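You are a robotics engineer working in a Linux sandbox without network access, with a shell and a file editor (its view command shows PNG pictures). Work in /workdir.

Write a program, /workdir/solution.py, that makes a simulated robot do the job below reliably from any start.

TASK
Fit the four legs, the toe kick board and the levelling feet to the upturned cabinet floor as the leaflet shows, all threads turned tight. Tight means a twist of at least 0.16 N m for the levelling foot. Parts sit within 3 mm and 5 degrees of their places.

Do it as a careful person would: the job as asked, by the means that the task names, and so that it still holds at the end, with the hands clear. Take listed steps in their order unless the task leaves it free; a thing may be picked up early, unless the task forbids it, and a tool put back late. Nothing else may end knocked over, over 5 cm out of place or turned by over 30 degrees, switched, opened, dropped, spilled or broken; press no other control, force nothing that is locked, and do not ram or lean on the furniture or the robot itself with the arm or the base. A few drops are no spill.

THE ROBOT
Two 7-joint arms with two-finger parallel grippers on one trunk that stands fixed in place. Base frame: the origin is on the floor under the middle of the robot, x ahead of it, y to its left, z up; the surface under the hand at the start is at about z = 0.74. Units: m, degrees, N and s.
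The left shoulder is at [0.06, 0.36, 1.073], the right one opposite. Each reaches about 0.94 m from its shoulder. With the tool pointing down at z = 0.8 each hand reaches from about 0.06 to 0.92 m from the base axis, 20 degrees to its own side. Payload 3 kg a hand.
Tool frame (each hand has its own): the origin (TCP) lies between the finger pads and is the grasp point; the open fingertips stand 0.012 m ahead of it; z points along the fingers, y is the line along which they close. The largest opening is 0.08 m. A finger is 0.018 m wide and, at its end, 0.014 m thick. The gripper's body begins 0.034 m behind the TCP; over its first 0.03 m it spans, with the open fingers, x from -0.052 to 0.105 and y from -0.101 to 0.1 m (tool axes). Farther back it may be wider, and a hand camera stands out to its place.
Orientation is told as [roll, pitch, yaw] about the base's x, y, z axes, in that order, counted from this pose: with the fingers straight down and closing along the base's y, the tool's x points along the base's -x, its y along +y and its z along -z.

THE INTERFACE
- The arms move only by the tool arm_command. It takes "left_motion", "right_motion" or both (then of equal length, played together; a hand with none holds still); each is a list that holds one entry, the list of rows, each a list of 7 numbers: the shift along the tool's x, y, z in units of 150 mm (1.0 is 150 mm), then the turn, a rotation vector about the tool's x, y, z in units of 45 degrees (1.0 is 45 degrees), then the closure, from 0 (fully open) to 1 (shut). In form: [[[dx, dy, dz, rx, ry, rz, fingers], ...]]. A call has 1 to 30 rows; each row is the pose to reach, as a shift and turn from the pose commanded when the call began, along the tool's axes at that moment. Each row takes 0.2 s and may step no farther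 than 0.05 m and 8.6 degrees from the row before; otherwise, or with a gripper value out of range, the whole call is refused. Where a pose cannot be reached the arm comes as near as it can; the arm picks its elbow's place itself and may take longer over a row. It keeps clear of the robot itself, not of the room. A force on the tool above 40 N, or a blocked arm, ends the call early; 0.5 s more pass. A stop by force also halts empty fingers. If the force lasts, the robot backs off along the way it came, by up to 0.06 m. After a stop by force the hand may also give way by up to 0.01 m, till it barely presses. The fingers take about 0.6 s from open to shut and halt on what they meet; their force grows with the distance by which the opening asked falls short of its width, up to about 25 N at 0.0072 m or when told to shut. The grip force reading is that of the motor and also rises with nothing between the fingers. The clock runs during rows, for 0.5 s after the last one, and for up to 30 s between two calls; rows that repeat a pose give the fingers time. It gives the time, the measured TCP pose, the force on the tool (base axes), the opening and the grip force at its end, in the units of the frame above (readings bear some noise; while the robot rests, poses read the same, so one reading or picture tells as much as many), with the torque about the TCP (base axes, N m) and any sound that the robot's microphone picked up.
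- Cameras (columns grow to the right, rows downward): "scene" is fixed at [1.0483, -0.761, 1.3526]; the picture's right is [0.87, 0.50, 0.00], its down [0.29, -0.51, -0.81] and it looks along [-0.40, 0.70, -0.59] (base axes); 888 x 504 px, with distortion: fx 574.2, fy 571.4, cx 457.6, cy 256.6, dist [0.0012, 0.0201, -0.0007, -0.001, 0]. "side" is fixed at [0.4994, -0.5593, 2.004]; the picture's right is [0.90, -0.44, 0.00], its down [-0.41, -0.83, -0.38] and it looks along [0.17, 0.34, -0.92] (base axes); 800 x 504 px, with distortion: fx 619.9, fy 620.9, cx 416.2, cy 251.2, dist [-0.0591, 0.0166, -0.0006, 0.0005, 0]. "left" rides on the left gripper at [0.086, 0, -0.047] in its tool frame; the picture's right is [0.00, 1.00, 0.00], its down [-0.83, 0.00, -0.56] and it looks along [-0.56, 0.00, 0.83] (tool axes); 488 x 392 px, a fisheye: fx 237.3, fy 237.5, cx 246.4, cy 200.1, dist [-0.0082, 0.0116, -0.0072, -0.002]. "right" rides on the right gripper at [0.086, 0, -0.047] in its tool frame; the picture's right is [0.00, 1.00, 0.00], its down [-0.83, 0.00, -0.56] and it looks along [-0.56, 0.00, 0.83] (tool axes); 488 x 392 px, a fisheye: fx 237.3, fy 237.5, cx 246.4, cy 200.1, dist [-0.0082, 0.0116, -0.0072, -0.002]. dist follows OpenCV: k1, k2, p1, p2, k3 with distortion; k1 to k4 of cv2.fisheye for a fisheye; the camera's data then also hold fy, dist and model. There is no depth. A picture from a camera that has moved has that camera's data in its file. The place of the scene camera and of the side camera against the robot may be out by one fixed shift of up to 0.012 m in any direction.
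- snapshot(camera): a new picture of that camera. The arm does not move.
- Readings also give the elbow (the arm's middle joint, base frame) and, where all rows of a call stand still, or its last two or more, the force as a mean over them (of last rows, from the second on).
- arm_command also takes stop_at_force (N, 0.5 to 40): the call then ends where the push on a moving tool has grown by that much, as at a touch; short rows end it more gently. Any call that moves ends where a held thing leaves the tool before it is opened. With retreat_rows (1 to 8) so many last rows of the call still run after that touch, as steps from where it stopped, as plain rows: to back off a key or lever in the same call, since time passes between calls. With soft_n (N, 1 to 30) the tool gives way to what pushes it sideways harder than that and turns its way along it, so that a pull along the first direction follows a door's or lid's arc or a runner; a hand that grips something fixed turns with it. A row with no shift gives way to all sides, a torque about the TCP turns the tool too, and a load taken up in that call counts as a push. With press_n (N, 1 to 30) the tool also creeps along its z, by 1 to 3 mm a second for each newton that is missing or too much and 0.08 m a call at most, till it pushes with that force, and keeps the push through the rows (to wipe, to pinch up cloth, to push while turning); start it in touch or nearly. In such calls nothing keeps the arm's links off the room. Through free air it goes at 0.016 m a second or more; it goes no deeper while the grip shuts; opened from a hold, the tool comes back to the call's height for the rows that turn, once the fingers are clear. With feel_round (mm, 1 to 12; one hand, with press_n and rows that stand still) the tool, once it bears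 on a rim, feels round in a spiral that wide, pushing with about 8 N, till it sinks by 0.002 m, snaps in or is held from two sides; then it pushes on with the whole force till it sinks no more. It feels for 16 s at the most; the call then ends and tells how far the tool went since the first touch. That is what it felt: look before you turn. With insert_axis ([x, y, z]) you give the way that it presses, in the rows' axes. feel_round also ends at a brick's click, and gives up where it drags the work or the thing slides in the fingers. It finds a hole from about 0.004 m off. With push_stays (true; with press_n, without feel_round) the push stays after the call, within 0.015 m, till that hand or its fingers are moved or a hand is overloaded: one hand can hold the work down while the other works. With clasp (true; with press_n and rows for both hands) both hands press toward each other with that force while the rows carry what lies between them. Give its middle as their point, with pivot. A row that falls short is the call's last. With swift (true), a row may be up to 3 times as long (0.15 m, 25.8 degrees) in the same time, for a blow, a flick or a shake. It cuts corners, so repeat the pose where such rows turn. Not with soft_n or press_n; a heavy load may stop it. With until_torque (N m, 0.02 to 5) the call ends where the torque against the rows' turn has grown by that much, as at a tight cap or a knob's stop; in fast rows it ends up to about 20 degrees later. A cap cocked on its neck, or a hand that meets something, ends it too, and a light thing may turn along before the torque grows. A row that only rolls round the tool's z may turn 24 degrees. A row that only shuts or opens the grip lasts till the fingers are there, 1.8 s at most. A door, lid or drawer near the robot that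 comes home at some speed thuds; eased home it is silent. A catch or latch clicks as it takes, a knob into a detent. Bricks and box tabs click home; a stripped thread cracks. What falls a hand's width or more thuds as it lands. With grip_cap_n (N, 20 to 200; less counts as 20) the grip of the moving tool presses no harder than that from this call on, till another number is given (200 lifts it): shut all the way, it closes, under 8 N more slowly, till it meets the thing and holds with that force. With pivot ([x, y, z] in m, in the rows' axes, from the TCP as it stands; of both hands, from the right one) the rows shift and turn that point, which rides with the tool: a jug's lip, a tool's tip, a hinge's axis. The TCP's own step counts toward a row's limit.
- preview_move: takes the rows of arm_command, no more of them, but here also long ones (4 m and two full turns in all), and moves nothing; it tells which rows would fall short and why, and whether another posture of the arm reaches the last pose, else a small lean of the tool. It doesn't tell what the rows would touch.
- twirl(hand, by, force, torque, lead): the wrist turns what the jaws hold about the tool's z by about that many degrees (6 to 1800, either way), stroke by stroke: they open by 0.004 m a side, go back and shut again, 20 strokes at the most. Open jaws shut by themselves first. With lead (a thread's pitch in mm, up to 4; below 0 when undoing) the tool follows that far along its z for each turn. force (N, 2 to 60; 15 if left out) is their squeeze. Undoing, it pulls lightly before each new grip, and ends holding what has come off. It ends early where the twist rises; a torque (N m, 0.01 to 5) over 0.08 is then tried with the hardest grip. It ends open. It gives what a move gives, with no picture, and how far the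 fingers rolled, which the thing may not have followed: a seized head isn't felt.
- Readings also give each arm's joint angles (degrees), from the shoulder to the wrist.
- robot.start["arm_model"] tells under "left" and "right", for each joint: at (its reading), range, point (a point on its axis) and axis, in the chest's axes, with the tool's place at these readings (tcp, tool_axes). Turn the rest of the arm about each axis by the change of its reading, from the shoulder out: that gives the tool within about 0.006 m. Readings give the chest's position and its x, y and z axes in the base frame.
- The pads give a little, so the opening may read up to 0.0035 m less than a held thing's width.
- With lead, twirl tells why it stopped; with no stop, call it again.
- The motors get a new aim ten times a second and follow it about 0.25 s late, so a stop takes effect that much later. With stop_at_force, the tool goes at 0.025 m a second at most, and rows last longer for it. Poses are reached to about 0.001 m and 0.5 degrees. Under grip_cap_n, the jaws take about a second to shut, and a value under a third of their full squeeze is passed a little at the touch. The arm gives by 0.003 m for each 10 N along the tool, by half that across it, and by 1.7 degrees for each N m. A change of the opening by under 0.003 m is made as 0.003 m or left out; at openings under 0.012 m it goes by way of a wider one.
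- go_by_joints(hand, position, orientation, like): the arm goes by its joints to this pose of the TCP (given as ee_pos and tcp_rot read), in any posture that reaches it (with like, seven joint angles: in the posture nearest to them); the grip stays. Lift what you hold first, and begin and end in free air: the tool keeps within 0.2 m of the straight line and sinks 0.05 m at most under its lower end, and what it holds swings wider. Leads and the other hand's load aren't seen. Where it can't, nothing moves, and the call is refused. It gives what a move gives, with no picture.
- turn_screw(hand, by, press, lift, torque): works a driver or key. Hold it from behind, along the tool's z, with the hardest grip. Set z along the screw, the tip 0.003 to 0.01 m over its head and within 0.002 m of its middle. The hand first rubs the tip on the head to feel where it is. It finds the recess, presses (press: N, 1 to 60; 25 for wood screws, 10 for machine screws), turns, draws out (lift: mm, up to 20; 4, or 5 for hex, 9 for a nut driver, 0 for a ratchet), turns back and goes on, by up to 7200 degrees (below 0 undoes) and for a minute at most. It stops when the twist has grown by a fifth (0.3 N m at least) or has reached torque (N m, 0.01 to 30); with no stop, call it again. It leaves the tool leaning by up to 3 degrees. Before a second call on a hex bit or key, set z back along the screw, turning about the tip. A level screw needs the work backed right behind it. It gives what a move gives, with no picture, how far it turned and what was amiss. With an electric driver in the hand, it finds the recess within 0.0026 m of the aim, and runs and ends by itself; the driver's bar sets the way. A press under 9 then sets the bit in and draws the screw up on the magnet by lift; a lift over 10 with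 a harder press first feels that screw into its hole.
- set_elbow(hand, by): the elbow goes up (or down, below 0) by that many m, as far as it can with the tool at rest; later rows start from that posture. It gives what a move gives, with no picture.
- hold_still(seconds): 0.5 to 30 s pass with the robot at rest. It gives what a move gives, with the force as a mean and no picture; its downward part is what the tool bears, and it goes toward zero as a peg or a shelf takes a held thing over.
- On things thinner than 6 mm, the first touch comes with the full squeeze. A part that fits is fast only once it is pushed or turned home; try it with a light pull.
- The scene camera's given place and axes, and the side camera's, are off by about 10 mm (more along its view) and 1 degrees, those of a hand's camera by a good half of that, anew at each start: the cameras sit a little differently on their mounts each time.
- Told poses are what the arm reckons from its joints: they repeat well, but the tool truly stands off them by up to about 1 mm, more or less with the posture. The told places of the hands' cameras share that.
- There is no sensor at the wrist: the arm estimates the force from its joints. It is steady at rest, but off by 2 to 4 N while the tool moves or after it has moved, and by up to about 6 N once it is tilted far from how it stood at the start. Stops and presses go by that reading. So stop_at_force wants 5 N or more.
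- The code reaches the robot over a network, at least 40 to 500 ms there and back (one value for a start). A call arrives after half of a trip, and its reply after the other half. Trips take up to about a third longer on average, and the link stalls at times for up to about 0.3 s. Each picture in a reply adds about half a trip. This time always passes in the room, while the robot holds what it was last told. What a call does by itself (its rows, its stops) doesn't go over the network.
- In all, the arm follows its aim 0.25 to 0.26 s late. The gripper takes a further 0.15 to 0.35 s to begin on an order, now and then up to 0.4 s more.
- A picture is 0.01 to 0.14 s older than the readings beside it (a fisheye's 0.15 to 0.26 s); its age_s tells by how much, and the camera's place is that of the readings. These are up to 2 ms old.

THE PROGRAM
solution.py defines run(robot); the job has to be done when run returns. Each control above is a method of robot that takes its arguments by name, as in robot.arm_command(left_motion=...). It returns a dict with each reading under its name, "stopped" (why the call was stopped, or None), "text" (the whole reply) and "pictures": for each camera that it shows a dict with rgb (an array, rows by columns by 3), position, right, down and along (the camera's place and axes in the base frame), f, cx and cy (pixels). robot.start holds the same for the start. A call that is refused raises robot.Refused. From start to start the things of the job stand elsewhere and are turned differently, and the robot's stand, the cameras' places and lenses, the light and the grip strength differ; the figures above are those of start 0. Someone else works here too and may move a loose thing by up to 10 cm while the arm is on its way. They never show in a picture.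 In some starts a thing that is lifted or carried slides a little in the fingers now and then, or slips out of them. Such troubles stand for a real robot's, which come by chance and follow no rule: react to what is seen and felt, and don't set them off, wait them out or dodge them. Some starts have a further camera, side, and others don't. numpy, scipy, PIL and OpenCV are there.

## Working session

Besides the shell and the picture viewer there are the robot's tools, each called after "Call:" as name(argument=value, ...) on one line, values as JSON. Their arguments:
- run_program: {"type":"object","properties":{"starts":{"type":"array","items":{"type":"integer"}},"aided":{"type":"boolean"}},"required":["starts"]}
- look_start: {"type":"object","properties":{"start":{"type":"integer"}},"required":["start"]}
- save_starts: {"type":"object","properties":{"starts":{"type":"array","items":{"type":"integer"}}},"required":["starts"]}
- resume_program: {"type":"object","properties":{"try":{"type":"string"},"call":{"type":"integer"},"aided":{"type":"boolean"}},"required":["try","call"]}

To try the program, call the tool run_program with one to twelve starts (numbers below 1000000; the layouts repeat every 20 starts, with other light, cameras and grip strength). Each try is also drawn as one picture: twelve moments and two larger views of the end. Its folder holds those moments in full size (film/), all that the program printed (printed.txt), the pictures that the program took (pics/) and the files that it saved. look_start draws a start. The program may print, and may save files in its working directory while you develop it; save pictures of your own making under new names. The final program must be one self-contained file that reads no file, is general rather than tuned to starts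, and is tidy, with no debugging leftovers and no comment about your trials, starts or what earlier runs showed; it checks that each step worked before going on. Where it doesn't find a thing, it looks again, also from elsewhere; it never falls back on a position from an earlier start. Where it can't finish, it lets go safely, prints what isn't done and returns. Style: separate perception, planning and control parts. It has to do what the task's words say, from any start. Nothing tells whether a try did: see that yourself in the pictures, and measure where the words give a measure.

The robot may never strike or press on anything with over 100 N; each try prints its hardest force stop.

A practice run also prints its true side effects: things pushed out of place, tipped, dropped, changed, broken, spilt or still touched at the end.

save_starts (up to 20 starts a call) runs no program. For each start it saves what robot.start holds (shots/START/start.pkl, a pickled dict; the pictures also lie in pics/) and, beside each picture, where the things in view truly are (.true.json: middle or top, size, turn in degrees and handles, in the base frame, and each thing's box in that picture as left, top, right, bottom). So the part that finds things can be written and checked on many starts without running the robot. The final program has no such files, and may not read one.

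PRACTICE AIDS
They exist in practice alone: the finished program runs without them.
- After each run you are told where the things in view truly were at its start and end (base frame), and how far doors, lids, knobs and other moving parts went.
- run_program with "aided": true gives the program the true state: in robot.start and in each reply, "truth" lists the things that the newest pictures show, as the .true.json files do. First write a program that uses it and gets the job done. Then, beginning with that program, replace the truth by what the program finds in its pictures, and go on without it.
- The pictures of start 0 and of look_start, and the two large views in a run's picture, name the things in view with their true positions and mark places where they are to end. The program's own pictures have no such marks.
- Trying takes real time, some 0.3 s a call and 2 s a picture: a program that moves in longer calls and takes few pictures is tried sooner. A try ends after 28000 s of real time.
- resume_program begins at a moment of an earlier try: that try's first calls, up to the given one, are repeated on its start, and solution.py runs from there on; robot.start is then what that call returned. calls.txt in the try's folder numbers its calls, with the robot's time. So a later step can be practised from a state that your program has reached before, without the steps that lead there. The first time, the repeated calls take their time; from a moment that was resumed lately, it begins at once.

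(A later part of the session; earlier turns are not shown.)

```bash
cd /workdir; cat > cam.py <<'EOF'
import numpy as np, cv2, json, pickle, glob
def axes(p):
    R=np.array([p['right'],p['down'],p['along']],float)
    u,_,vt=np.linalg.svd(R); return u@vt
def project(p,X):
    X=np.asarray(X,float); c=(X-np.asarray(p['position']))@axes(p).T
    d=np.asarray(p['dist']); x,y,z=c[...,0],c[...,1],c[...,2]
    if p['model']=='fisheye':
        r=np.hypot(x,y)+1e-12; t=np.arctan2(r,z); t2=t*t
        s=t*(1+t2*(d[0]+t2*(d[1]+t2*(d[2]+t2*d[3]))))/r
        a,b=x*s,y*s
    else:
        x=x/z;y=y/z;r2=x*x+y*y;k=1+r2*(d[0]+r2*(d[1]+r2*d[4]))
        a=x*k+2*d[2]*x*y+d[3]*(r2+2*x*x); b=y*k+d[2]*(r2+2*y*y)+2*d[3]*x*y
    return np.stack([p['f']*a+p['cx'],p['fy']*b+p['cy']],-1)
def ortho(p,c,yaw,half,z,res):
    n=int(2*half/res); g=(np.arange(n)-n/2+.5)*res
    U,V=np.meshgrid(g,-g); a=np.radians(yaw)
    X=np.stack([c[0]+U*np.cos(a)-V*np.sin(a),c[1]+U*np.sin(a)+V*np.cos(a),np.full_like(U,z)],-1)
    uv=project(p,X).astype(np.float32)
    return cv2.remap(p['rgb'],uv[...,0],uv[...,1],cv2.INTER_CUBIC)
def start(s): return pickle.load(open(f'/workdir/shots/{s}/start.pkl','rb'))
def truth(s):
    T={}
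    for f in glob.glob(f'/workdir/shots/{s}/pics/*.true.json'):
        for t in json.load(open(f))['things']: T[(t['name'],tuple(t['centre']))]=t
    return [T[k] for k in sorted(T)]
def save(n,im): cv2.imwrite(n,np.ascontiguousarray(im[...,::-1]))
def loadpic(f):
    p=json.load(open(f.replace('.png','.json'))); p['rgb']=cv2.imread(f)[...,::-1].copy(); return p
EOF
python3 -c "
from cam import *
rows=[]
for ss in ([1,2,4,6],[8,9,10,11],[12,13,14,15]):
  row=[]
  for s in ss:
    d=start(s);t=truth(s)[0]
    row.append(ortho(d['pictures']['scene'],t['centre'],t['yaw'],0.2,0.758,0.001))
  rows.append(np.hstack(row))
save('pics/floors.png',np.vstack(rows))
im=start(4)['pictures']['scene']['rgb']
save('pics/leaf4.png',cv2.resize(im[110:400,500:760],None,fx=5,fy=5,interpolation=cv2.INTER_CUBIC))
"
```

```text
(no output)
```

View /workdir/pics/floors.png

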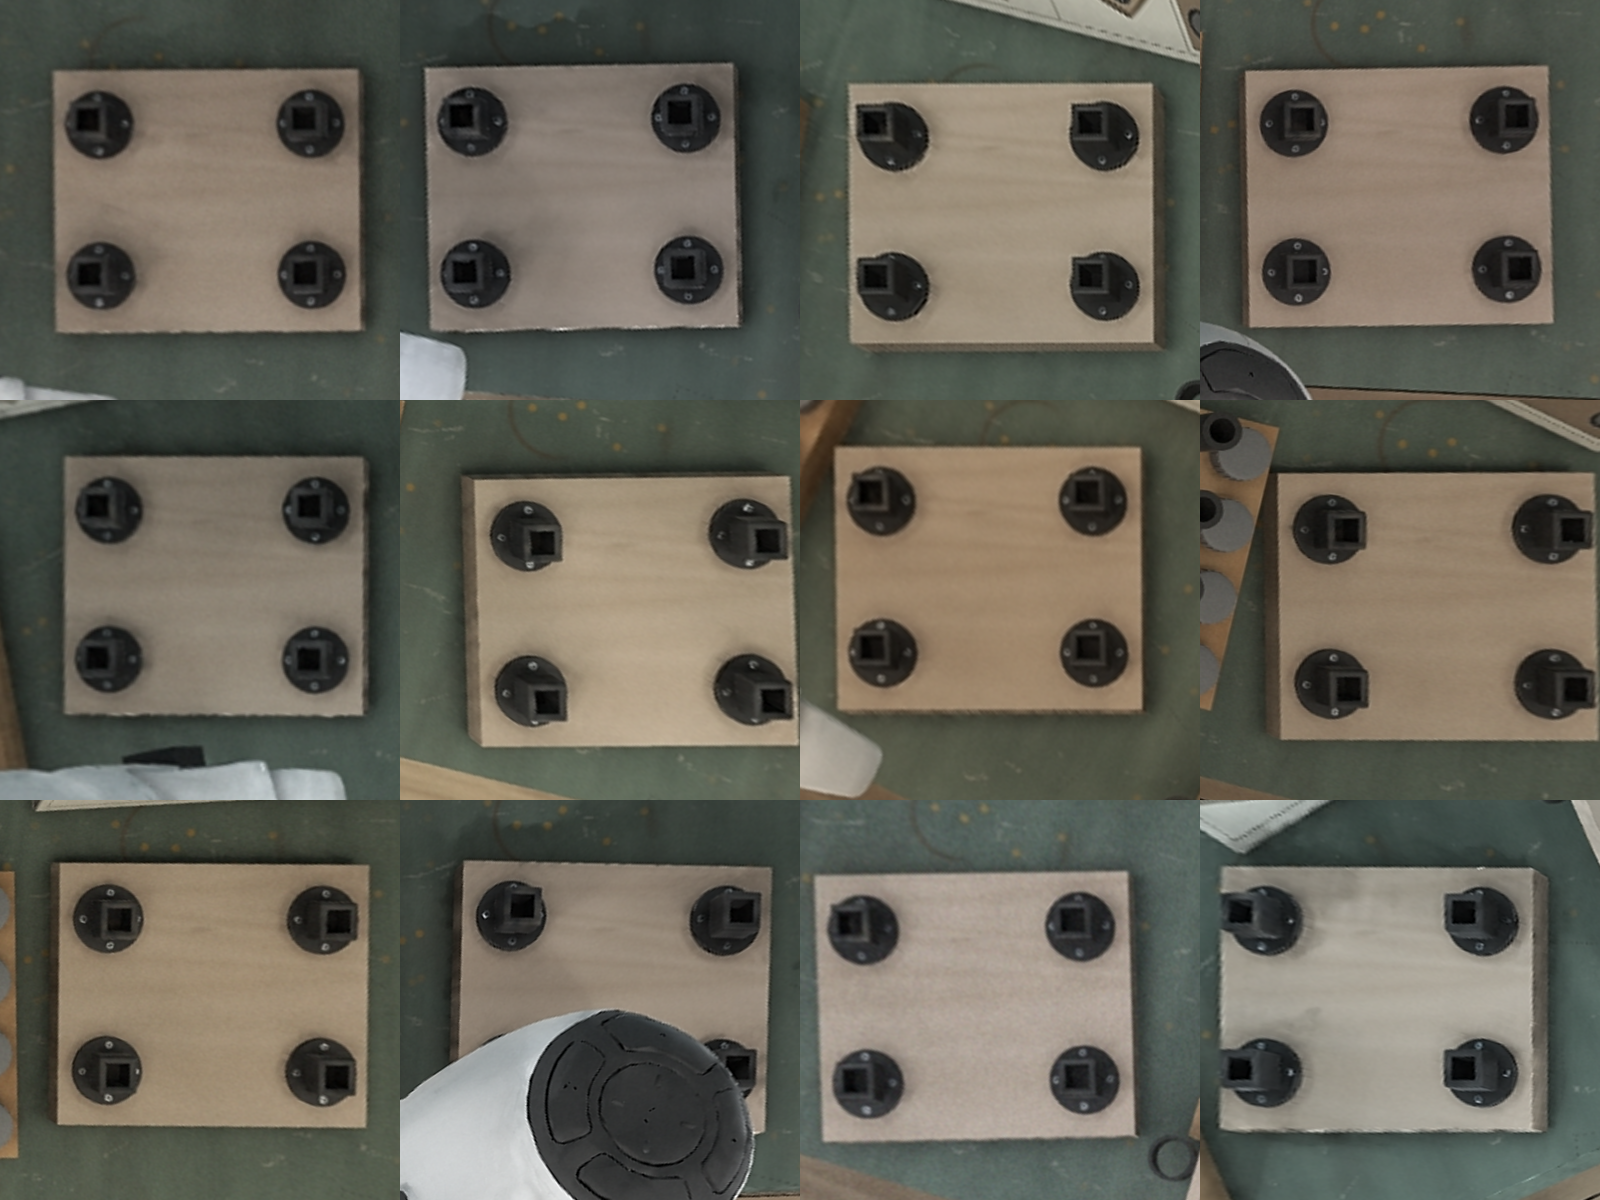

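Call:
look_start(start=11)

```text
t: 0.0
left_ee_pos: [0.4807, 0.2676, 1.0735]
left_tcp_rot: [0.0, 0.0, -0.1]
left_ft_force: [0.0, 0.0, 0.0]
left_moment: [0.0, 0.0, 0.0]
left_gripper_width: 0.08
left_grasp_force: 0.0
left_joint angles: [4.6, -20.5, 7.3, 139.8, 2.9, 60.5, 9.9]
left_elbow: [0.026, 0.3519, 1.398]
right_ee_pos: [0.4717, -0.2429, 1.0455]
right_tcp_rot: [0.0, 0.0, -0.1]
right_ft_force: [0.0, 0.0, 0.0]
right_moment: [0.0, 0.0, 0.0]
right_gripper_width: 0.08
right_grasp_force: 0.1
right_joint angles: [7.4, -19.2, 8.2, 142.9, 3.2, 56.1, 13.4]
right_elbow: [0.0319, -0.352, 1.398]
chest position: [-0.0, -0.0, 1.073]
chest axes: [[1.0, -0.0004, 0.0], [0.0004, 1.0, 0.0], [0.0, 0.0, 1.0]]
pictures: runs/002_start11/pics/000_scene.png, runs/002_start11/pics/000_right.png, runs/002_start11/pics/000_left.png, runs/002_start11/pics/000_side.png
```

View /workdir/runs/002_start11/pics/000_scene.png

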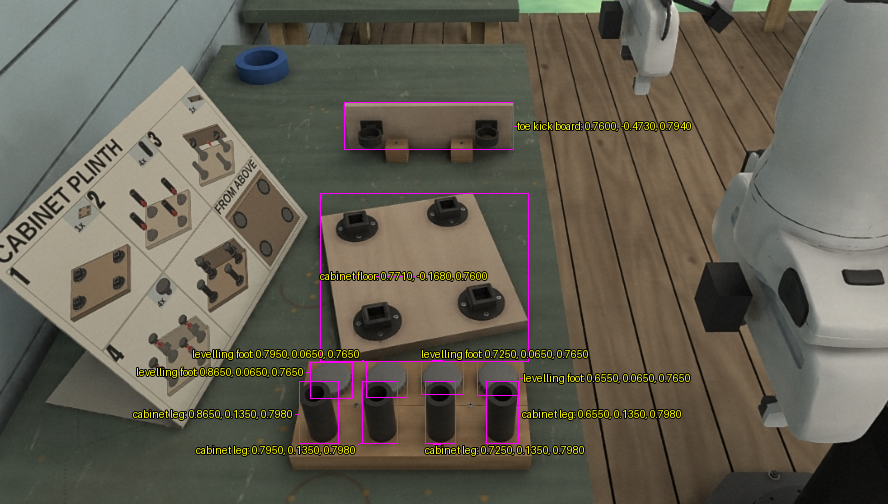

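View /workdir/pics/leaf4.png

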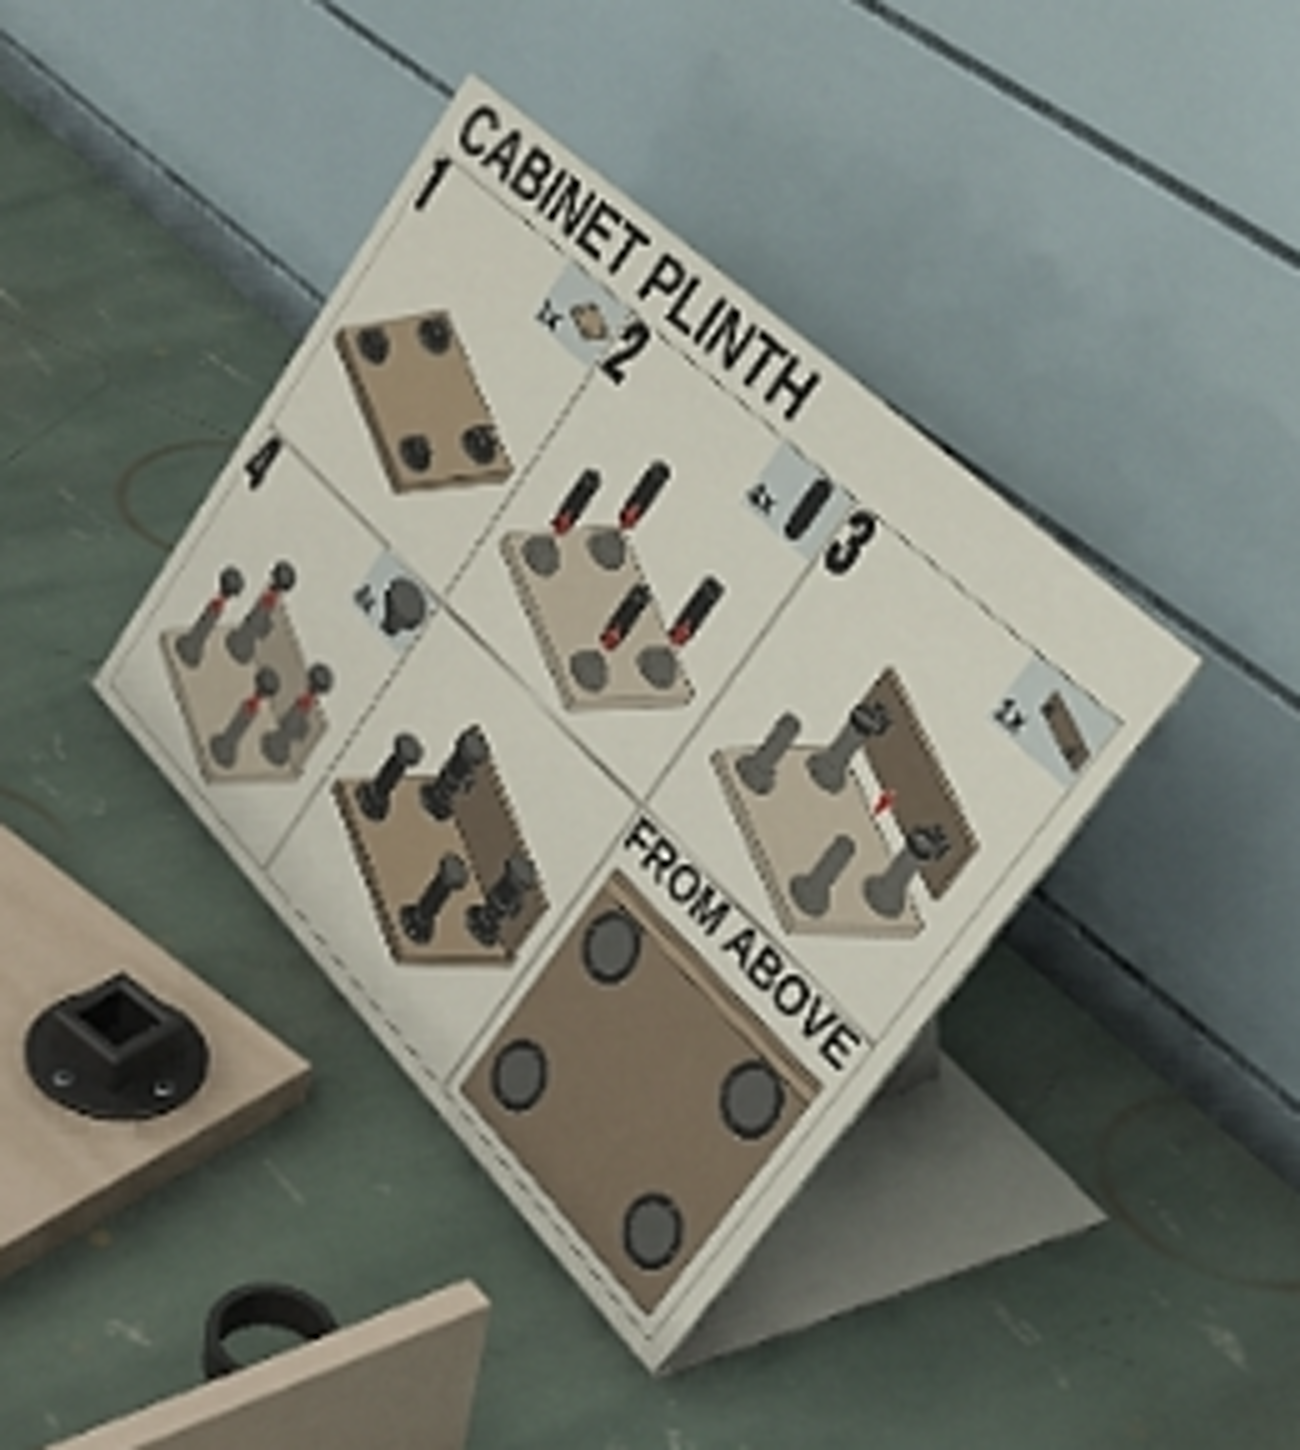

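```bash
cd /workdir
cat > xlib.py <<'EOF'
import numpy as np, time, pickle
from scipy.spatial.transform import Rotation as Rot
R0=np.diag([-1.,1,-1])
def rpy(r,p,y): return Rot.from_euler('xyz',[r,p,y],degrees=True).as_matrix()@R0
def tool(yaw,tilt=0): return Rot.from_euler('z',yaw,degrees=True).as_matrix()@Rot.from_euler('y',-tilt,degrees=True).as_matrix()@R0
class X:
    def __init__(s,robot):
        s.r=robot; s.last=robot.start; s.g={h:(0 if s.last[h+'_gripper_width']>0.078 else 1) for h in('left','right')}
    def pose(s,h): return np.array(s.last[h+'_ee_pos']),rpy(*s.last[h+'_tcp_rot'])
    def show(s,h,tag=''):
        l=s.last
        print(tag,'t',l['t'],h,l[h+'_ee_pos'],l[h+'_tcp_rot'],'F',l[h+'_ft_force'],'M',l[h+'_moment'],'w',l[h+'_gripper_width'],l[h+'_grasp_force'],'stop',l['stopped'],'pics',list(l.get('pictures',{})),flush=True)
        ex=[x for x in l['text'].split('\n') if not x.startswith(('t:','left_','right_','chest'))]
        if ex: print('    ',ex)
    def rows(s,h,P,R,step=0.04,astep=8.0):
        p,r=s.pose(h); d=r.T@(np.array(P)-p); w=Rot.from_matrix(r.T@R).as_rotvec(degrees=True)
        n=int(max(1,np.ceil(np.linalg.norm(d)/step),np.ceil(np.linalg.norm(w)/astep)))
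        return [list(d*k/n/0.15)+list(w*k/n/45)+[s.g[h]] for k in range(1,n+1)]
    def cmd(s,h,rows,tag='',**k):
        s.last=s.r.arm_command(**{h+'_motion':[[[float(v) for v in r] for r in rows]]},**k); s.show(h,tag); return s.last
    def go(s,h,P,R=None,step=0.04,tag='go',**k):
        if R is None: R=s.pose(h)[1]
        return s.cmd(h,s.rows(h,P,R,step),tag+str(np.round(P,4).tolist()),**k)
    def grip(s,h,w,**k):
        s.g[h]=1-w/0.08; return s.cmd(h,[[0]*6+[s.g[h]]],'grip',**k)
    def still(s,h,n,**k): return s.cmd(h,[[0]*6+[s.g[h]]]*n,'still',**k)
    def snap(s,c):
        t=time.time(); s.last=s.r.snapshot(camera=c); print('snap',c,s.last['t'],round(time.time()-t,2)); return s.last['pictures'][c]
EOF
cat > solution.py <<'EOF'
from xlib import *
def run(robot):
    x=X(robot)
    print([a for a in dir(robot) if not a.startswith('_')])
    t=time.time()
    x.go('right',[0.78,-0.15,1.0],tool(0,25)); print(time.time()-t); print(x.last['text'])
    x.go('right',[0.86,-0.12,0.98],tool(0,50)); x.snap('right')
    x.go('right',[0.70,-0.28,0.95],tool(0)); 
    x.go('right',[0.70,-0.28,0.85],tool(0)); x.snap('right')
    x.go('right',[0.70,-0.28,0.95],tool(0)); 
    x.go('right',[0.66,-0.43,0.95],tool(0)); x.snap('right')
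    x.go('right',[0.66,-0.43,0.95],tool(-70)); x.snap('right')
    x.go('right',[0.6,-0.3,1.0],tool(0));
    x.go('left',[0.655,0.135,0.92],tool(0)); x.snap('left')
    x.go('left',[0.655,0.135,0.92],tool(0))
    x.go('left',[0.655,0.135,0.825],tool(0)); x.snap('left')
    x.grip('left',0); x.snap('left')
    x.go('left',[0.655,0.135,0.92],tool(0),step=0.015); x.snap('left')
    x.go('left',[0.6,0.05,1.0],tool(0))
    x.go('right',[0.6,-0.15,0.98],tool(90,45)); x.snap('right'); x.snap('scene')
    print(robot.preview_move(left_motion=[x.rows('left',[0.865,0.135,0.83],tool(0))])['text'])
    print(x.last['text'])
    x.go('right',[0.6,-0.3,1.0],tool(0));
    x.go('left',[0.655,0.135,0.92],tool(0));x.go('left',[0.655,0.135,0.92],tool(0))
    x.go('left',[0.655,0.135,0.82],tool(0),stop_at_force=8)
    x.grip('left',0.08)
    x.go('left',[0.655,0.135,0.92],tool(0))
    x.go('left',[0.655,0.065,0.92],tool(90));x.go('left',[0.655,0.065,0.92],tool(90)); x.snap('left')
EOF
```

```text
(no output)
```

Call:
run_program(starts=[0], aided=true)

```text
start 0: the program crashed; ended at 0 s after 0 calls; force stops 0; side effects: none; picture: runs/003_start0/film.png
truly, at the start (base frame, m): cabinet floor middle [0.773, -0.177, 0.76], turned -95.0 degrees; cabinet leg middle [0.655, 0.135, 0.798], turned -90.0 degrees; cabinet leg middle [0.725, 0.135, 0.798], turned -90.0 degrees; cabinet leg middle [0.795, 0.135, 0.798], turned -90.0 degrees; cabinet leg middle [0.865, 0.135, 0.798], turned -90.0 degrees; toe kick board middle [0.76, -0.472, 0.794], turned -180.0 degrees; levelling foot middle [0.655, 0.065, 0.765], turned -90.0 degrees; levelling foot middle [0.725, 0.065, 0.765], turned -90.0 degrees; levelling foot middle [0.795, 0.065, 0.765], turned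 -90.0 degrees; levelling foot middle [0.865, 0.065, 0.765], turned -90.0 degrees
truly, at the end (base frame, m): cabinet floor middle [0.773, -0.177, 0.76], turned -95.0 degrees; cabinet leg middle [0.655, 0.135, 0.798], turned -90.0 degrees; cabinet leg middle [0.725, 0.135, 0.798], turned -90.0 degrees; cabinet leg middle [0.795, 0.135, 0.798], turned -90.0 degrees; cabinet leg middle [0.865, 0.135, 0.798], turned -90.0 degrees; toe kick board middle [0.76, -0.472, 0.794], turned -180.0 degrees; levelling foot middle [0.655, 0.065, 0.765], turned -90.0 degrees; levelling foot middle [0.725, 0.065, 0.765], turned -90.0 degrees; levelling foot middle [0.795, 0.065, 0.765], turned -90.0 degrees; levelling foot middle [0.865, 0.065, 0.765], turned -90.0 degrees
Traceback (most recent call last):
  File "solution.py", line 1, in <module>
    from xlib import *
ModuleNotFoundError: No module named 'xlib'
```

```bash
cd /workdir; tail -n +2 solution.py > exp1.py; cat xlib.py exp1.py > solution.py
```

```text
(no output)
```

Call:
run_program(starts=[0], aided=true)

```text
start 0: the program crashed; ended at 5 s after 3 calls; force stops 0; side effects: none; picture: runs/004_start0/film.png
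truly, at the start (base frame, m): cabinet floor middle [0.773, -0.177, 0.76], turned -95.0 degrees; cabinet leg middle [0.655, 0.135, 0.798], turned -90.0 degrees; cabinet leg middle [0.725, 0.135, 0.798], turned -90.0 degrees; cabinet leg middle [0.795, 0.135, 0.798], turned -90.0 degrees; cabinet leg middle [0.865, 0.135, 0.798], turned -90.0 degrees; toe kick board middle [0.76, -0.472, 0.794], turned -180.0 degrees; levelling foot middle [0.655, 0.065, 0.765], turned -90.0 degrees; levelling foot middle [0.725, 0.065, 0.765], turned -90.0 degrees; levelling foot middle [0.795, 0.065, 0.765], turned -90.0 degrees; levelling foot middle [0.865, 0.065, 0.765], turned -90.0 degrees
truly, at the end (base frame, m): cabinet floor middle [0.773, -0.177, 0.76], turned -95.0 degrees; cabinet leg middle [0.655, 0.135, 0.798], turned -90.0 degrees; cabinet leg middle [0.725, 0.135, 0.798], turned -90.0 degrees; cabinet leg middle [0.795, 0.135, 0.798], turned -90.0 degrees; cabinet leg middle [0.865, 0.135, 0.798], turned -90.0 degrees; toe kick board middle [0.76, -0.472, 0.794], turned -180.0 degrees; levelling foot middle [0.655, 0.065, 0.765], turned -90.0 degrees; levelling foot middle [0.725, 0.065, 0.765], turned -90.0 degrees; levelling foot middle [0.795, 0.065, 0.765], turned -90.0 degrees; levelling foot middle [0.865, 0.065, 0.765], turned -90.0 degrees; leaflet middle [1.089, -0.144, 0.873], turned -80.0 degrees
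['Refused', 'start']
go[0.78, -0.15, 1.0] t 2.4 right [0.78, -0.1508, 1.0004] [-0.1, -24.8, 0.0] F [0.8, 1.3, 1.4] M [-0.33, 0.12, -0.09] w 0.08 0.1 stop None pics []
     ["right joints allow a turn about the tool's z of: [130.0, -260.0]"]
1.3252267837524414
t: 2.4
left_ee_pos: [0.5577, 0.2218, 0.9823]
left_tcp_rot: [0.0, 0.0, 0.0]
left_ft_force: [-0.5, 1.3, -0.8]
left_moment: [-0.23, -0.01, 0.03]
left_gripper_width: 0.08
left_grasp_force: 0.0
left_joint angles: [11.0, 1.3, 4.5, 131.1, -0.1, 47.7, 15.6]
left_elbow: [0.146, 0.337, 1.3869]
right_ee_pos: [0.78, -0.1508, 1.0004]
right_tcp_rot: [-0.1, -24.8, 0.0]
right_ft_force: [0.8, 1.3, 1.4]
right_moment: [-0.33, 0.12, -0.09]
right_gripper_width: 0.08
right_grasp_force: 0.1
right_joint angles: [16.7, 29.0, 0.1, 96.2, -13.6, 31.7, 27.0]
right_elbow: [0.2761, -0.2952, 1.309]
right joints allow a turn about the tool's z of: [130.0, -260.0]
chest position: [0.0, -0.0, 1.073]
chest axes: [[1.0, 0.0, -0.0001], [0.0, 1.0, 0.0], [0.0001, 0.0, 1.0]]
go[0.86, -0.12, 0.98] t 4.6 right [0.8596, -0.12, 0.9802] [0.1, -50.0, 0.0] F [1.0, 0.4, 0.0] M [-0.07, -0.06, -0.01] w 0.08 0.1 stop None pics []
     ["right joints allow a turn about the tool's z of: [130.0, -280.0]"]
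Traceback (most recent call last):
  File "solution.py", line 34, in run
    x.go('right',[0.86,-0.12,0.98],tool(0,50)); x.snap('right')
                                                ~~~~~~^^^^^^^^^
  File "solution.py", line 28, in snap
    t=time.time(); s.last=s.r.snapshot(camera=c); print('snap',c,s.last['t'],round(time.time()-t,2)); return s.last['pictures'][c]
                                                                 ~~~~~~^^^^^
KeyError: 't'
```

```bash
cd /workdir; python3 - <<'EOF'
s=open('xlib.py').read()
s=s.replace("""t=time.time(); s.last=s.r.snapshot(camera=c); print('snap',c,s.last['t'],round(time.time()-t,2)); return s.last['pictures'][c]""","""r=s.r.snapshot(camera=c); s.truth=r.get('truth'); print('snap',c,r['text'][:200]); return r['pictures'][c]""")
s=s.replace("'left_','right_','chest'","'left_','right_','chest','left joints','right joints'")
open('xlib.py','w').write(s)
EOF
cat xlib.py exp1.py > solution.py
```

```text
(no output)
```

Call:
run_program(starts=[0], aided=true)

```text
start 0: the program ran to its end; ended at 46 s after 35 calls; force stops 0; side effects: none; picture: runs/005_start0/film.png
truly, at the start (base frame, m): cabinet floor middle [0.773, -0.177, 0.76], turned -95.0 degrees; cabinet leg middle [0.655, 0.135, 0.798], turned -90.0 degrees; cabinet leg middle [0.725, 0.135, 0.798], turned -90.0 degrees; cabinet leg middle [0.795, 0.135, 0.798], turned -90.0 degrees; cabinet leg middle [0.865, 0.135, 0.798], turned -90.0 degrees; toe kick board middle [0.76, -0.472, 0.794], turned -180.0 degrees; levelling foot middle [0.655, 0.065, 0.765], turned -90.0 degrees; levelling foot middle [0.725, 0.065, 0.765], turned -90.0 degrees; levelling foot middle [0.795, 0.065, 0.765], turned -90.0 degrees; levelling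 foot middle [0.865, 0.065, 0.765], turned -90.0 degrees
truly, at the end (base frame, m): cabinet floor middle [0.773, -0.177, 0.76], turned -95.0 degrees; cabinet leg middle [0.655, 0.136, 0.798], turned -91.0 degrees; cabinet leg middle [0.725, 0.135, 0.798], turned -90.0 degrees; cabinet leg middle [0.795, 0.135, 0.798], turned -90.0 degrees; cabinet leg middle [0.865, 0.135, 0.798], turned -90.0 degrees; toe kick board middle [0.76, -0.472, 0.794], turned -180.0 degrees; levelling foot middle [0.655, 0.065, 0.765], turned -90.0 degrees; levelling foot middle [0.725, 0.065, 0.765], turned -90.0 degrees; levelling foot middle [0.795, 0.065, 0.765], turned -90.0 degrees; levelling foot middle [0.865, 0.065, 0.765], turned -90.0 degrees
fall short: row 8, 9 (row 8: the arm is stretched; short by 0.004 m and 0.0 degrees; no clear posture reaches the last pose from here; it does with the tool turned by [0.0, -30.0, 0.0] degrees about the base axes)
t: 29.4
left_ee_pos: [0.5997, 0.0497, 1.0002]
left_tcp_rot: [-0.1, -0.2, 0.0]
left_ft_force: [0.5, 1.5, -0.6]
left_moment: [-0.43, 0.24, -0.01]
left_gripper_width: 0.0332
left_grasp_force: 24.5
left_joint angles: [21.5, 16.8, 9.1, 107.2, -3.2, 56.0, 32.0]
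left_elbow: [0.2131, 0.286, 1.3521]
right_ee_pos: [0.5993, -0.15, 0.9804]
right_tcp_rot: [-0.3, -45.1, 90.5]
right_ft_force: [0.3, -1.5, -0.6]
right_moment: [-0.01, -0.12, -0.09]
right_gripper_width: 0.08
right_grasp_force: 0.0
right_joint angles: [-1.7, 11.2, 13.8, 123.8, 57.3, 51.6, -118.7]
right_elbow: [0.2, -0.345, 1.367]
right joints allow a turn about the tool's z of: [230.0, -90.0]
chest position: [-0.0003, -0.0, 1.073]
chest axes: [[1.0, 0.0, 0.0002], [0.0, 1.0, 0.0], [-0.0002, 0.0, 1.0]]
go[0.6, -0.3, 1.0] t 33.3 right [0.6007, -0.3002, 1.0007] [-0.3, 0.1, -0.5] F [-0.5, -0.4, -0.4] M [-0.12, -0.05, -0.24] w 0.08 0.1 stop None pics []
go[0.655, 0.135, 0.92] t 34.7 left [0.6543, 0.1342, 0.9197] [-0.2, 0.2, -0.1] F [-0.1, 1.1, 0.0] M [-0.27, 0.16, 0.12] w 0.0332 25.0 stop None pics []
go[0.655, 0.135, 0.92] t 35.6 left [0.6562, 0.1357, 0.9195] [-0.2, 0.2, -0.1] F [-0.3, 0.0, -1.0] M [-0.29, 0.08, 0.08] w 0.0332 25.0 stop None pics []
go[0.655, 0.135, 0.82] t 39.6 left [0.6555, 0.1355, 0.8478] [0.1, -0.3, -0.1] F [-0.9, 0.8, 1.0] M [-0.08, -0.09, 0.19] w 0.0332 25.1 stop stopped in row 3 (left hand): the force on the tool changed by as much as was asked; the commanded pose now lies on the row's line, as far along as the tool got pics []
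     ["stopped in row 3 (left hand): the force on the tool changed by as much as was asked; the commanded pose now lies on the row's line, as far along as the tool got"]
grip t 41.2 left [0.6551, 0.136, 0.8476] [0.2, -0.2, 0.3] F [-0.7, 0.1, 0.2] M [-0.11, -0.01, 0.08] w 0.0794 0.0 stop None pics []
go[0.655, 0.135, 0.92] t 42.3 left [0.6542, 0.1347, 0.9193] [0.3, -0.1, -0.2] F [0.6, 1.7, 0.3] M [-0.35, -0.04, 0.04] w 0.0794 0.0 stop None pics []
go[0.655, 0.065, 0.92] t 45.3 left [0.6561, 0.0656, 0.9209] [0.4, 0.1, 90.5] F [0.0, 1.8, -0.4] M [-0.38, 0.15, 0.11] w 0.0794 0.0 stop None pics []
go[0.655, 0.065, 0.92] t 46.2 left [0.6549, 0.0645, 0.9202] [-0.1, -0.1, 89.7] F [0.3, 0.6, -0.6] M [-0.18, 0.15, 0.04] w 0.0794 0.0 stop None pics []
snap left taken
```

```bash
cd /workdir; ls runs/005_start0 runs/005_start0/pics; head -32 runs/005_start0/printed.txt | cut -c1-190; head -5 runs/005_start0/calls.txt | cut -c1-300
cat > mont.py <<'EOF'
import sys,glob,cv2,numpy as np
def montage(files,out,cols=3,scale=1.0):
    ims=[cv2.imread(f) if isinstance(f,str) else f for f in files]
    ims=[cv2.resize(i,None,fx=scale,fy=scale,interpolation=cv2.INTER_CUBIC if scale>1 else cv2.INTER_AREA) for i in ims]
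    h=max(i.shape[0] for i in ims);w=max(i.shape[1] for i in ims)
    rows=(len(ims)+cols-1)//cols; W=np.zeros((rows*h,cols*w,3),np.uint8)
    for k,i in enumerate(ims):
        W[k//cols*h:k//cols*h+i.shape[0],k%cols*w:k%cols*w+i.shape[1]]=i
        if isinstance(files[k],str): cv2.putText(W,files[k].split('/')[-1][:-4],(k%cols*w+3,k//cols*h+14),0,0.5,(0,255,255),1)
    cv2.imwrite(out,W)
if __name__=='__main__':
    montage(sys.argv[4:],sys.argv[1],int(sys.argv[2]),float(sys.argv[3]))
EOF
python3 mont.py pics/m.png 3 1.2 $(ls runs/005_start0/pics/*.png | grep -v 000_ | grep -v scene | head -9)
```

```text
runs/005_start0:
calls.txt
film
film.png
pics
printed.txt
solution.py

runs/005_start0/pics:
000_left.json
000_left.png
000_right.json
000_right.png
000_scene.json
000_scene.png
000_side.json
000_side.png
003_right.json
003_right.png
007_right.json
007_right.png
010_right.json
010_right.png
013_right.json
013_right.png
016_left.json
016_left.png
020_left.json
020_left.png
022_left.json
022_left.png
025_left.json
025_left.png
028_right.json
028_right.png
030_scene.json
030_scene.png
042_left.json
042_left.png
['Refused', 'start']
go[0.78, -0.15, 1.0] t 2.4 right [0.78, -0.1508, 1.0004] [-0.1, -24.8, 0.0] F [0.8, 1.3, 1.4] M [-0.33, 0.12, -0.09] w 0.08 0.1 stop None pics []
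1.2775397300720215
t: 2.4
left_ee_pos: [0.5577, 0.2218, 0.9823]
left_tcp_rot: [0.0, 0.0, 0.0]
left_ft_force: [-0.5, 1.3, -0.8]
left_moment: [-0.23, -0.01, 0.03]
left_gripper_width: 0.08
left_grasp_force: 0.0
left_joint angles: [11.0, 1.3, 4.5, 131.1, -0.1, 47.7, 15.6]
left_elbow: [0.146, 0.337, 1.3869]
right_ee_pos: [0.78, -0.1508, 1.0004]
right_tcp_rot: [-0.1, -24.8, 0.0]
right_ft_force: [0.8, 1.3, 1.4]
right_moment: [-0.33, 0.12, -0.09]
right_gripper_width: 0.08
right_grasp_force: 0.1
right_joint angles: [16.7, 29.0, 0.1, 96.2, -13.6, 31.7, 27.0]
right_elbow: [0.2761, -0.2952, 1.309]
right joints allow a turn about the tool's z of: [130.0, -260.0]
chest position: [0.0, -0.0, 1.073]
chest axes: [[1.0, 0.0, -0.0001], [0.0, 1.0, 0.0], [0.0001, 0.0, 1.0]]
go[0.86, -0.12, 0.98] t 4.6 right [0.8596, -0.12, 0.9802] [0.1, -50.0, 0.0] F [1.0, 0.4, 0.0] M [-0.07, -0.06, -0.01] w 0.08 0.1 stop None pics []
snap right taken
go[0.7, -0.28, 0.95] t 6.8 right [0.7003, -0.2783, 0.9494] [0.2, -0.4, 0.1] F [-0.1, 0.2, -0.6] M [-0.21, -0.04, 0.02] w 0.08 0.2 stop None pics []
go[0.7, -0.28, 0.85] t 8.1 right [0.6997, -0.2809, 0.8498] [-0.2, 0.2, 0.0] F [-0.2, 1.1, 0.6] M [-0.34, -0.16, -0.05] w 0.08 0.0 stop None pics []
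snap right taken
go[0.7, -0.28, 0.95] t 9.7 right [0.6999, -0.2804, 0.9499] [0.1, 0.2, 0.0] F [-0.3, -0.2, -0.1] M [-0.24, -0.11, 0.0] w 0.08 0.0 stop None pics []
go[0.66, -0.43, 0.95] t 11.2 right [0.6596, -0.4297, 0.9499] [0.0, -0.3, -0.1] F [0.1, 1.3, -0.5] M [-0.25, -0.03, -0.01] w 0.08 0.0 stop None pics []
snap right taken
go[0.66, -0.43, 0.95] t 13.9 right [0.6599, -0.4296, 0.9501] [-0.1, 0.0, -70.2] F [-0.6, 1.0, 1.2] M [-0.26, -0.27, 0.08] w 0.08 0.1 stop None pics []
1 2.4 s arm_command
2 4.6 s arm_command
3 4.7 s snapshot
4 6.8 s arm_command
5 8.1 s arm_command
```

View /workdir/pics/m.png

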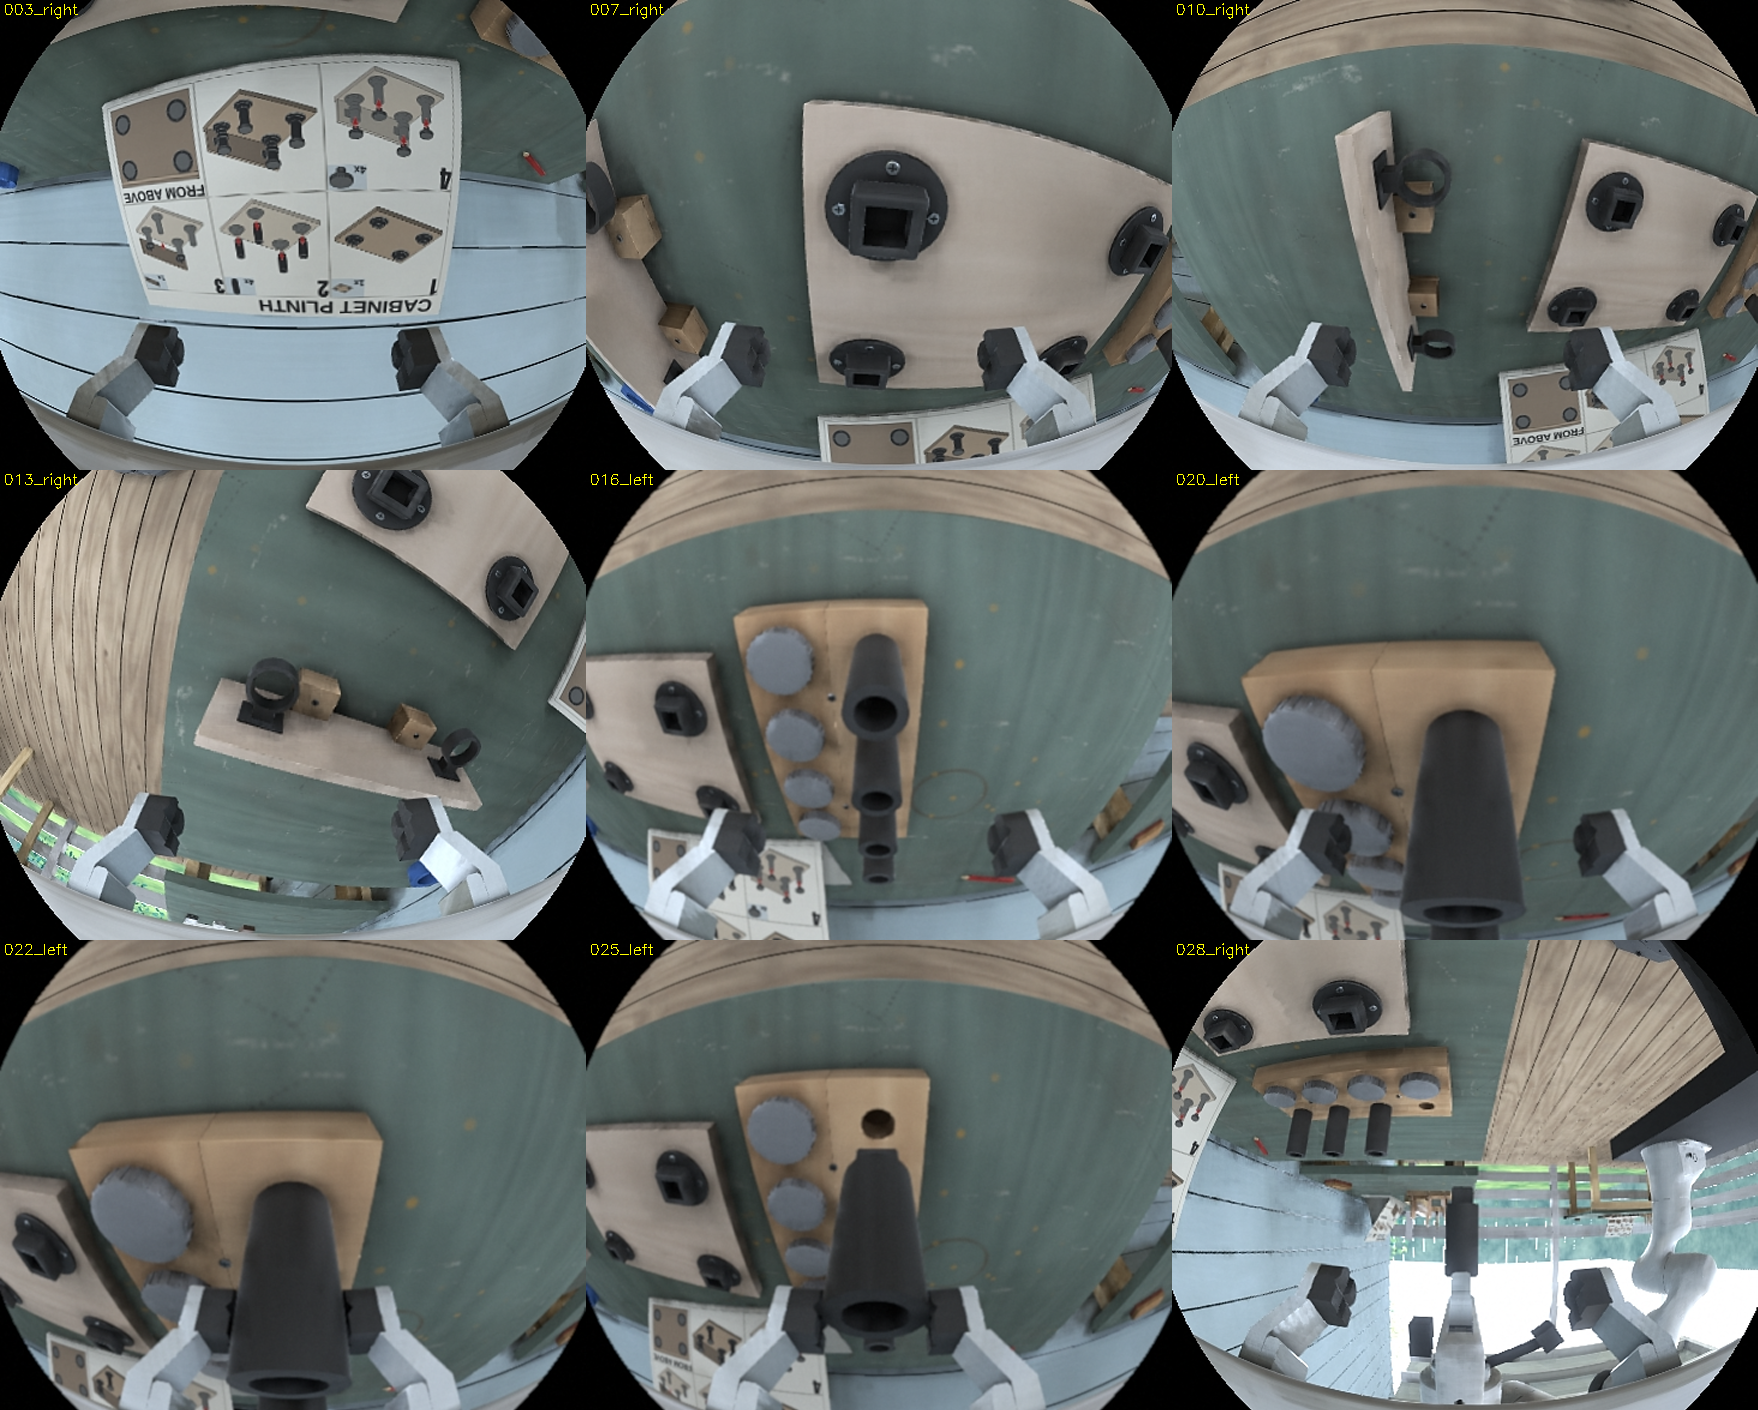

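```bash
cd /workdir; sed -n 33,50p runs/005_start0/printed.txt | cut -c1-330; cat runs/005_start0/pics/025_left.json; python3 -c "
import cv2
a=cv2.imread('runs/005_start0/pics/028_right.png')[180:390,170:320]
b=cv2.imread('runs/005_start0/pics/025_left.png')[130:340,170:320]
c=cv2.imread('runs/005_start0/pics/007_right.png')[70:280,175:325]
import numpy as np
m=np.hstack([a,b,c]); m=(255*(m/255.)**0.6).astype('uint8')
cv2.imwrite('pics/m.png',cv2.resize(m,None,fx=3.5,fy=3.5,interpolation=cv2.INTER_CUBIC))"
```

```text
snap right taken
go[0.6, -0.3, 1.0] t 16.6 right [0.6004, -0.301, 0.9991] [-0.2, 0.0, 0.4] F [0.8, 1.0, -1.2] M [-0.3, 0.12, 0.04] w 0.08 0.1 stop None pics []
go[0.655, 0.135, 0.92] t 18.0 left [0.6553, 0.1356, 0.92] [0.1, 0.2, 0.0] F [-0.4, 1.2, 1.7] M [-0.27, 0.16, 0.08] w 0.08 0.0 stop None pics []
snap left taken
go[0.655, 0.135, 0.92] t 19.1 left [0.6551, 0.135, 0.9205] [0.0, 0.0, 0.0] F [-0.4, 0.4, 0.6] M [-0.15, 0.18, 0.05] w 0.08 0.1 stop None pics []
go[0.655, 0.135, 0.825] t 20.3 left [0.6559, 0.1347, 0.8261] [0.0, 0.0, 0.0] F [-0.9, 1.1, 0.6] M [-0.24, -0.05, 0.18] w 0.08 0.0 stop None pics []
snap left taken
grip t 22.2 left [0.6555, 0.1349, 0.8253] [0.0, 0.0, 0.0] F [-0.2, 0.8, 0.3] M [-0.09, -0.02, 0.19] w 0.0341 24.8 stop None pics []
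snap left taken
go[0.655, 0.135, 0.92] t 24.5 left [0.6545, 0.1352, 0.9197] [0.0, -0.2, 0.0] F [-0.5, 0.9, -2.1] M [-0.08, 0.02, -0.03] w 0.0332 25.2 stop None pics []
snap left taken
go[0.6, 0.05, 1.0] t 26.2 left [0.6001, 0.0496, 1.0002] [0.0, -0.2, 0.0] F [0.5, 0.2, -0.9] M [-0.22, 0.24, 0.08] w 0.0332 24.6 stop None pics []
go[0.6, -0.15, 0.98] t 29.4 right [0.5993, -0.15, 0.9804] [-0.3, -45.1, 90.5] F [0.3, -1.5, -0.6] M [-0.01, -0.12, -0.09] w 0.08 0.0 stop None pics []
snap right taken
snap scene taken
left hand would fall short: row 8, 9 (row 8: the arm is stretched; short by 0.004 m and 0.0 degrees; no clear posture reaches the last pose from here; it does with the tool turned by [0.0, -30.0, 0.0] degrees about the base axes)
t: 29.4
left_ee_pos: [0.5997, 0.0497, 1.0002]
{"position": [0.5682, 0.1346, 0.9665], "right": [0.0004, 1.0, -0.0003], "down": [0.8259, -0.0001, 0.5637], "along": [0.5637, -0.0004, -0.826], "f": 237.3, "cx": 246.4, "cy": 200.1, "fy": 237.5, "dist": [-0.0082, 0.0116, -0.0072, -0.002], "model": "fisheye", "age_s": 0.161}
```

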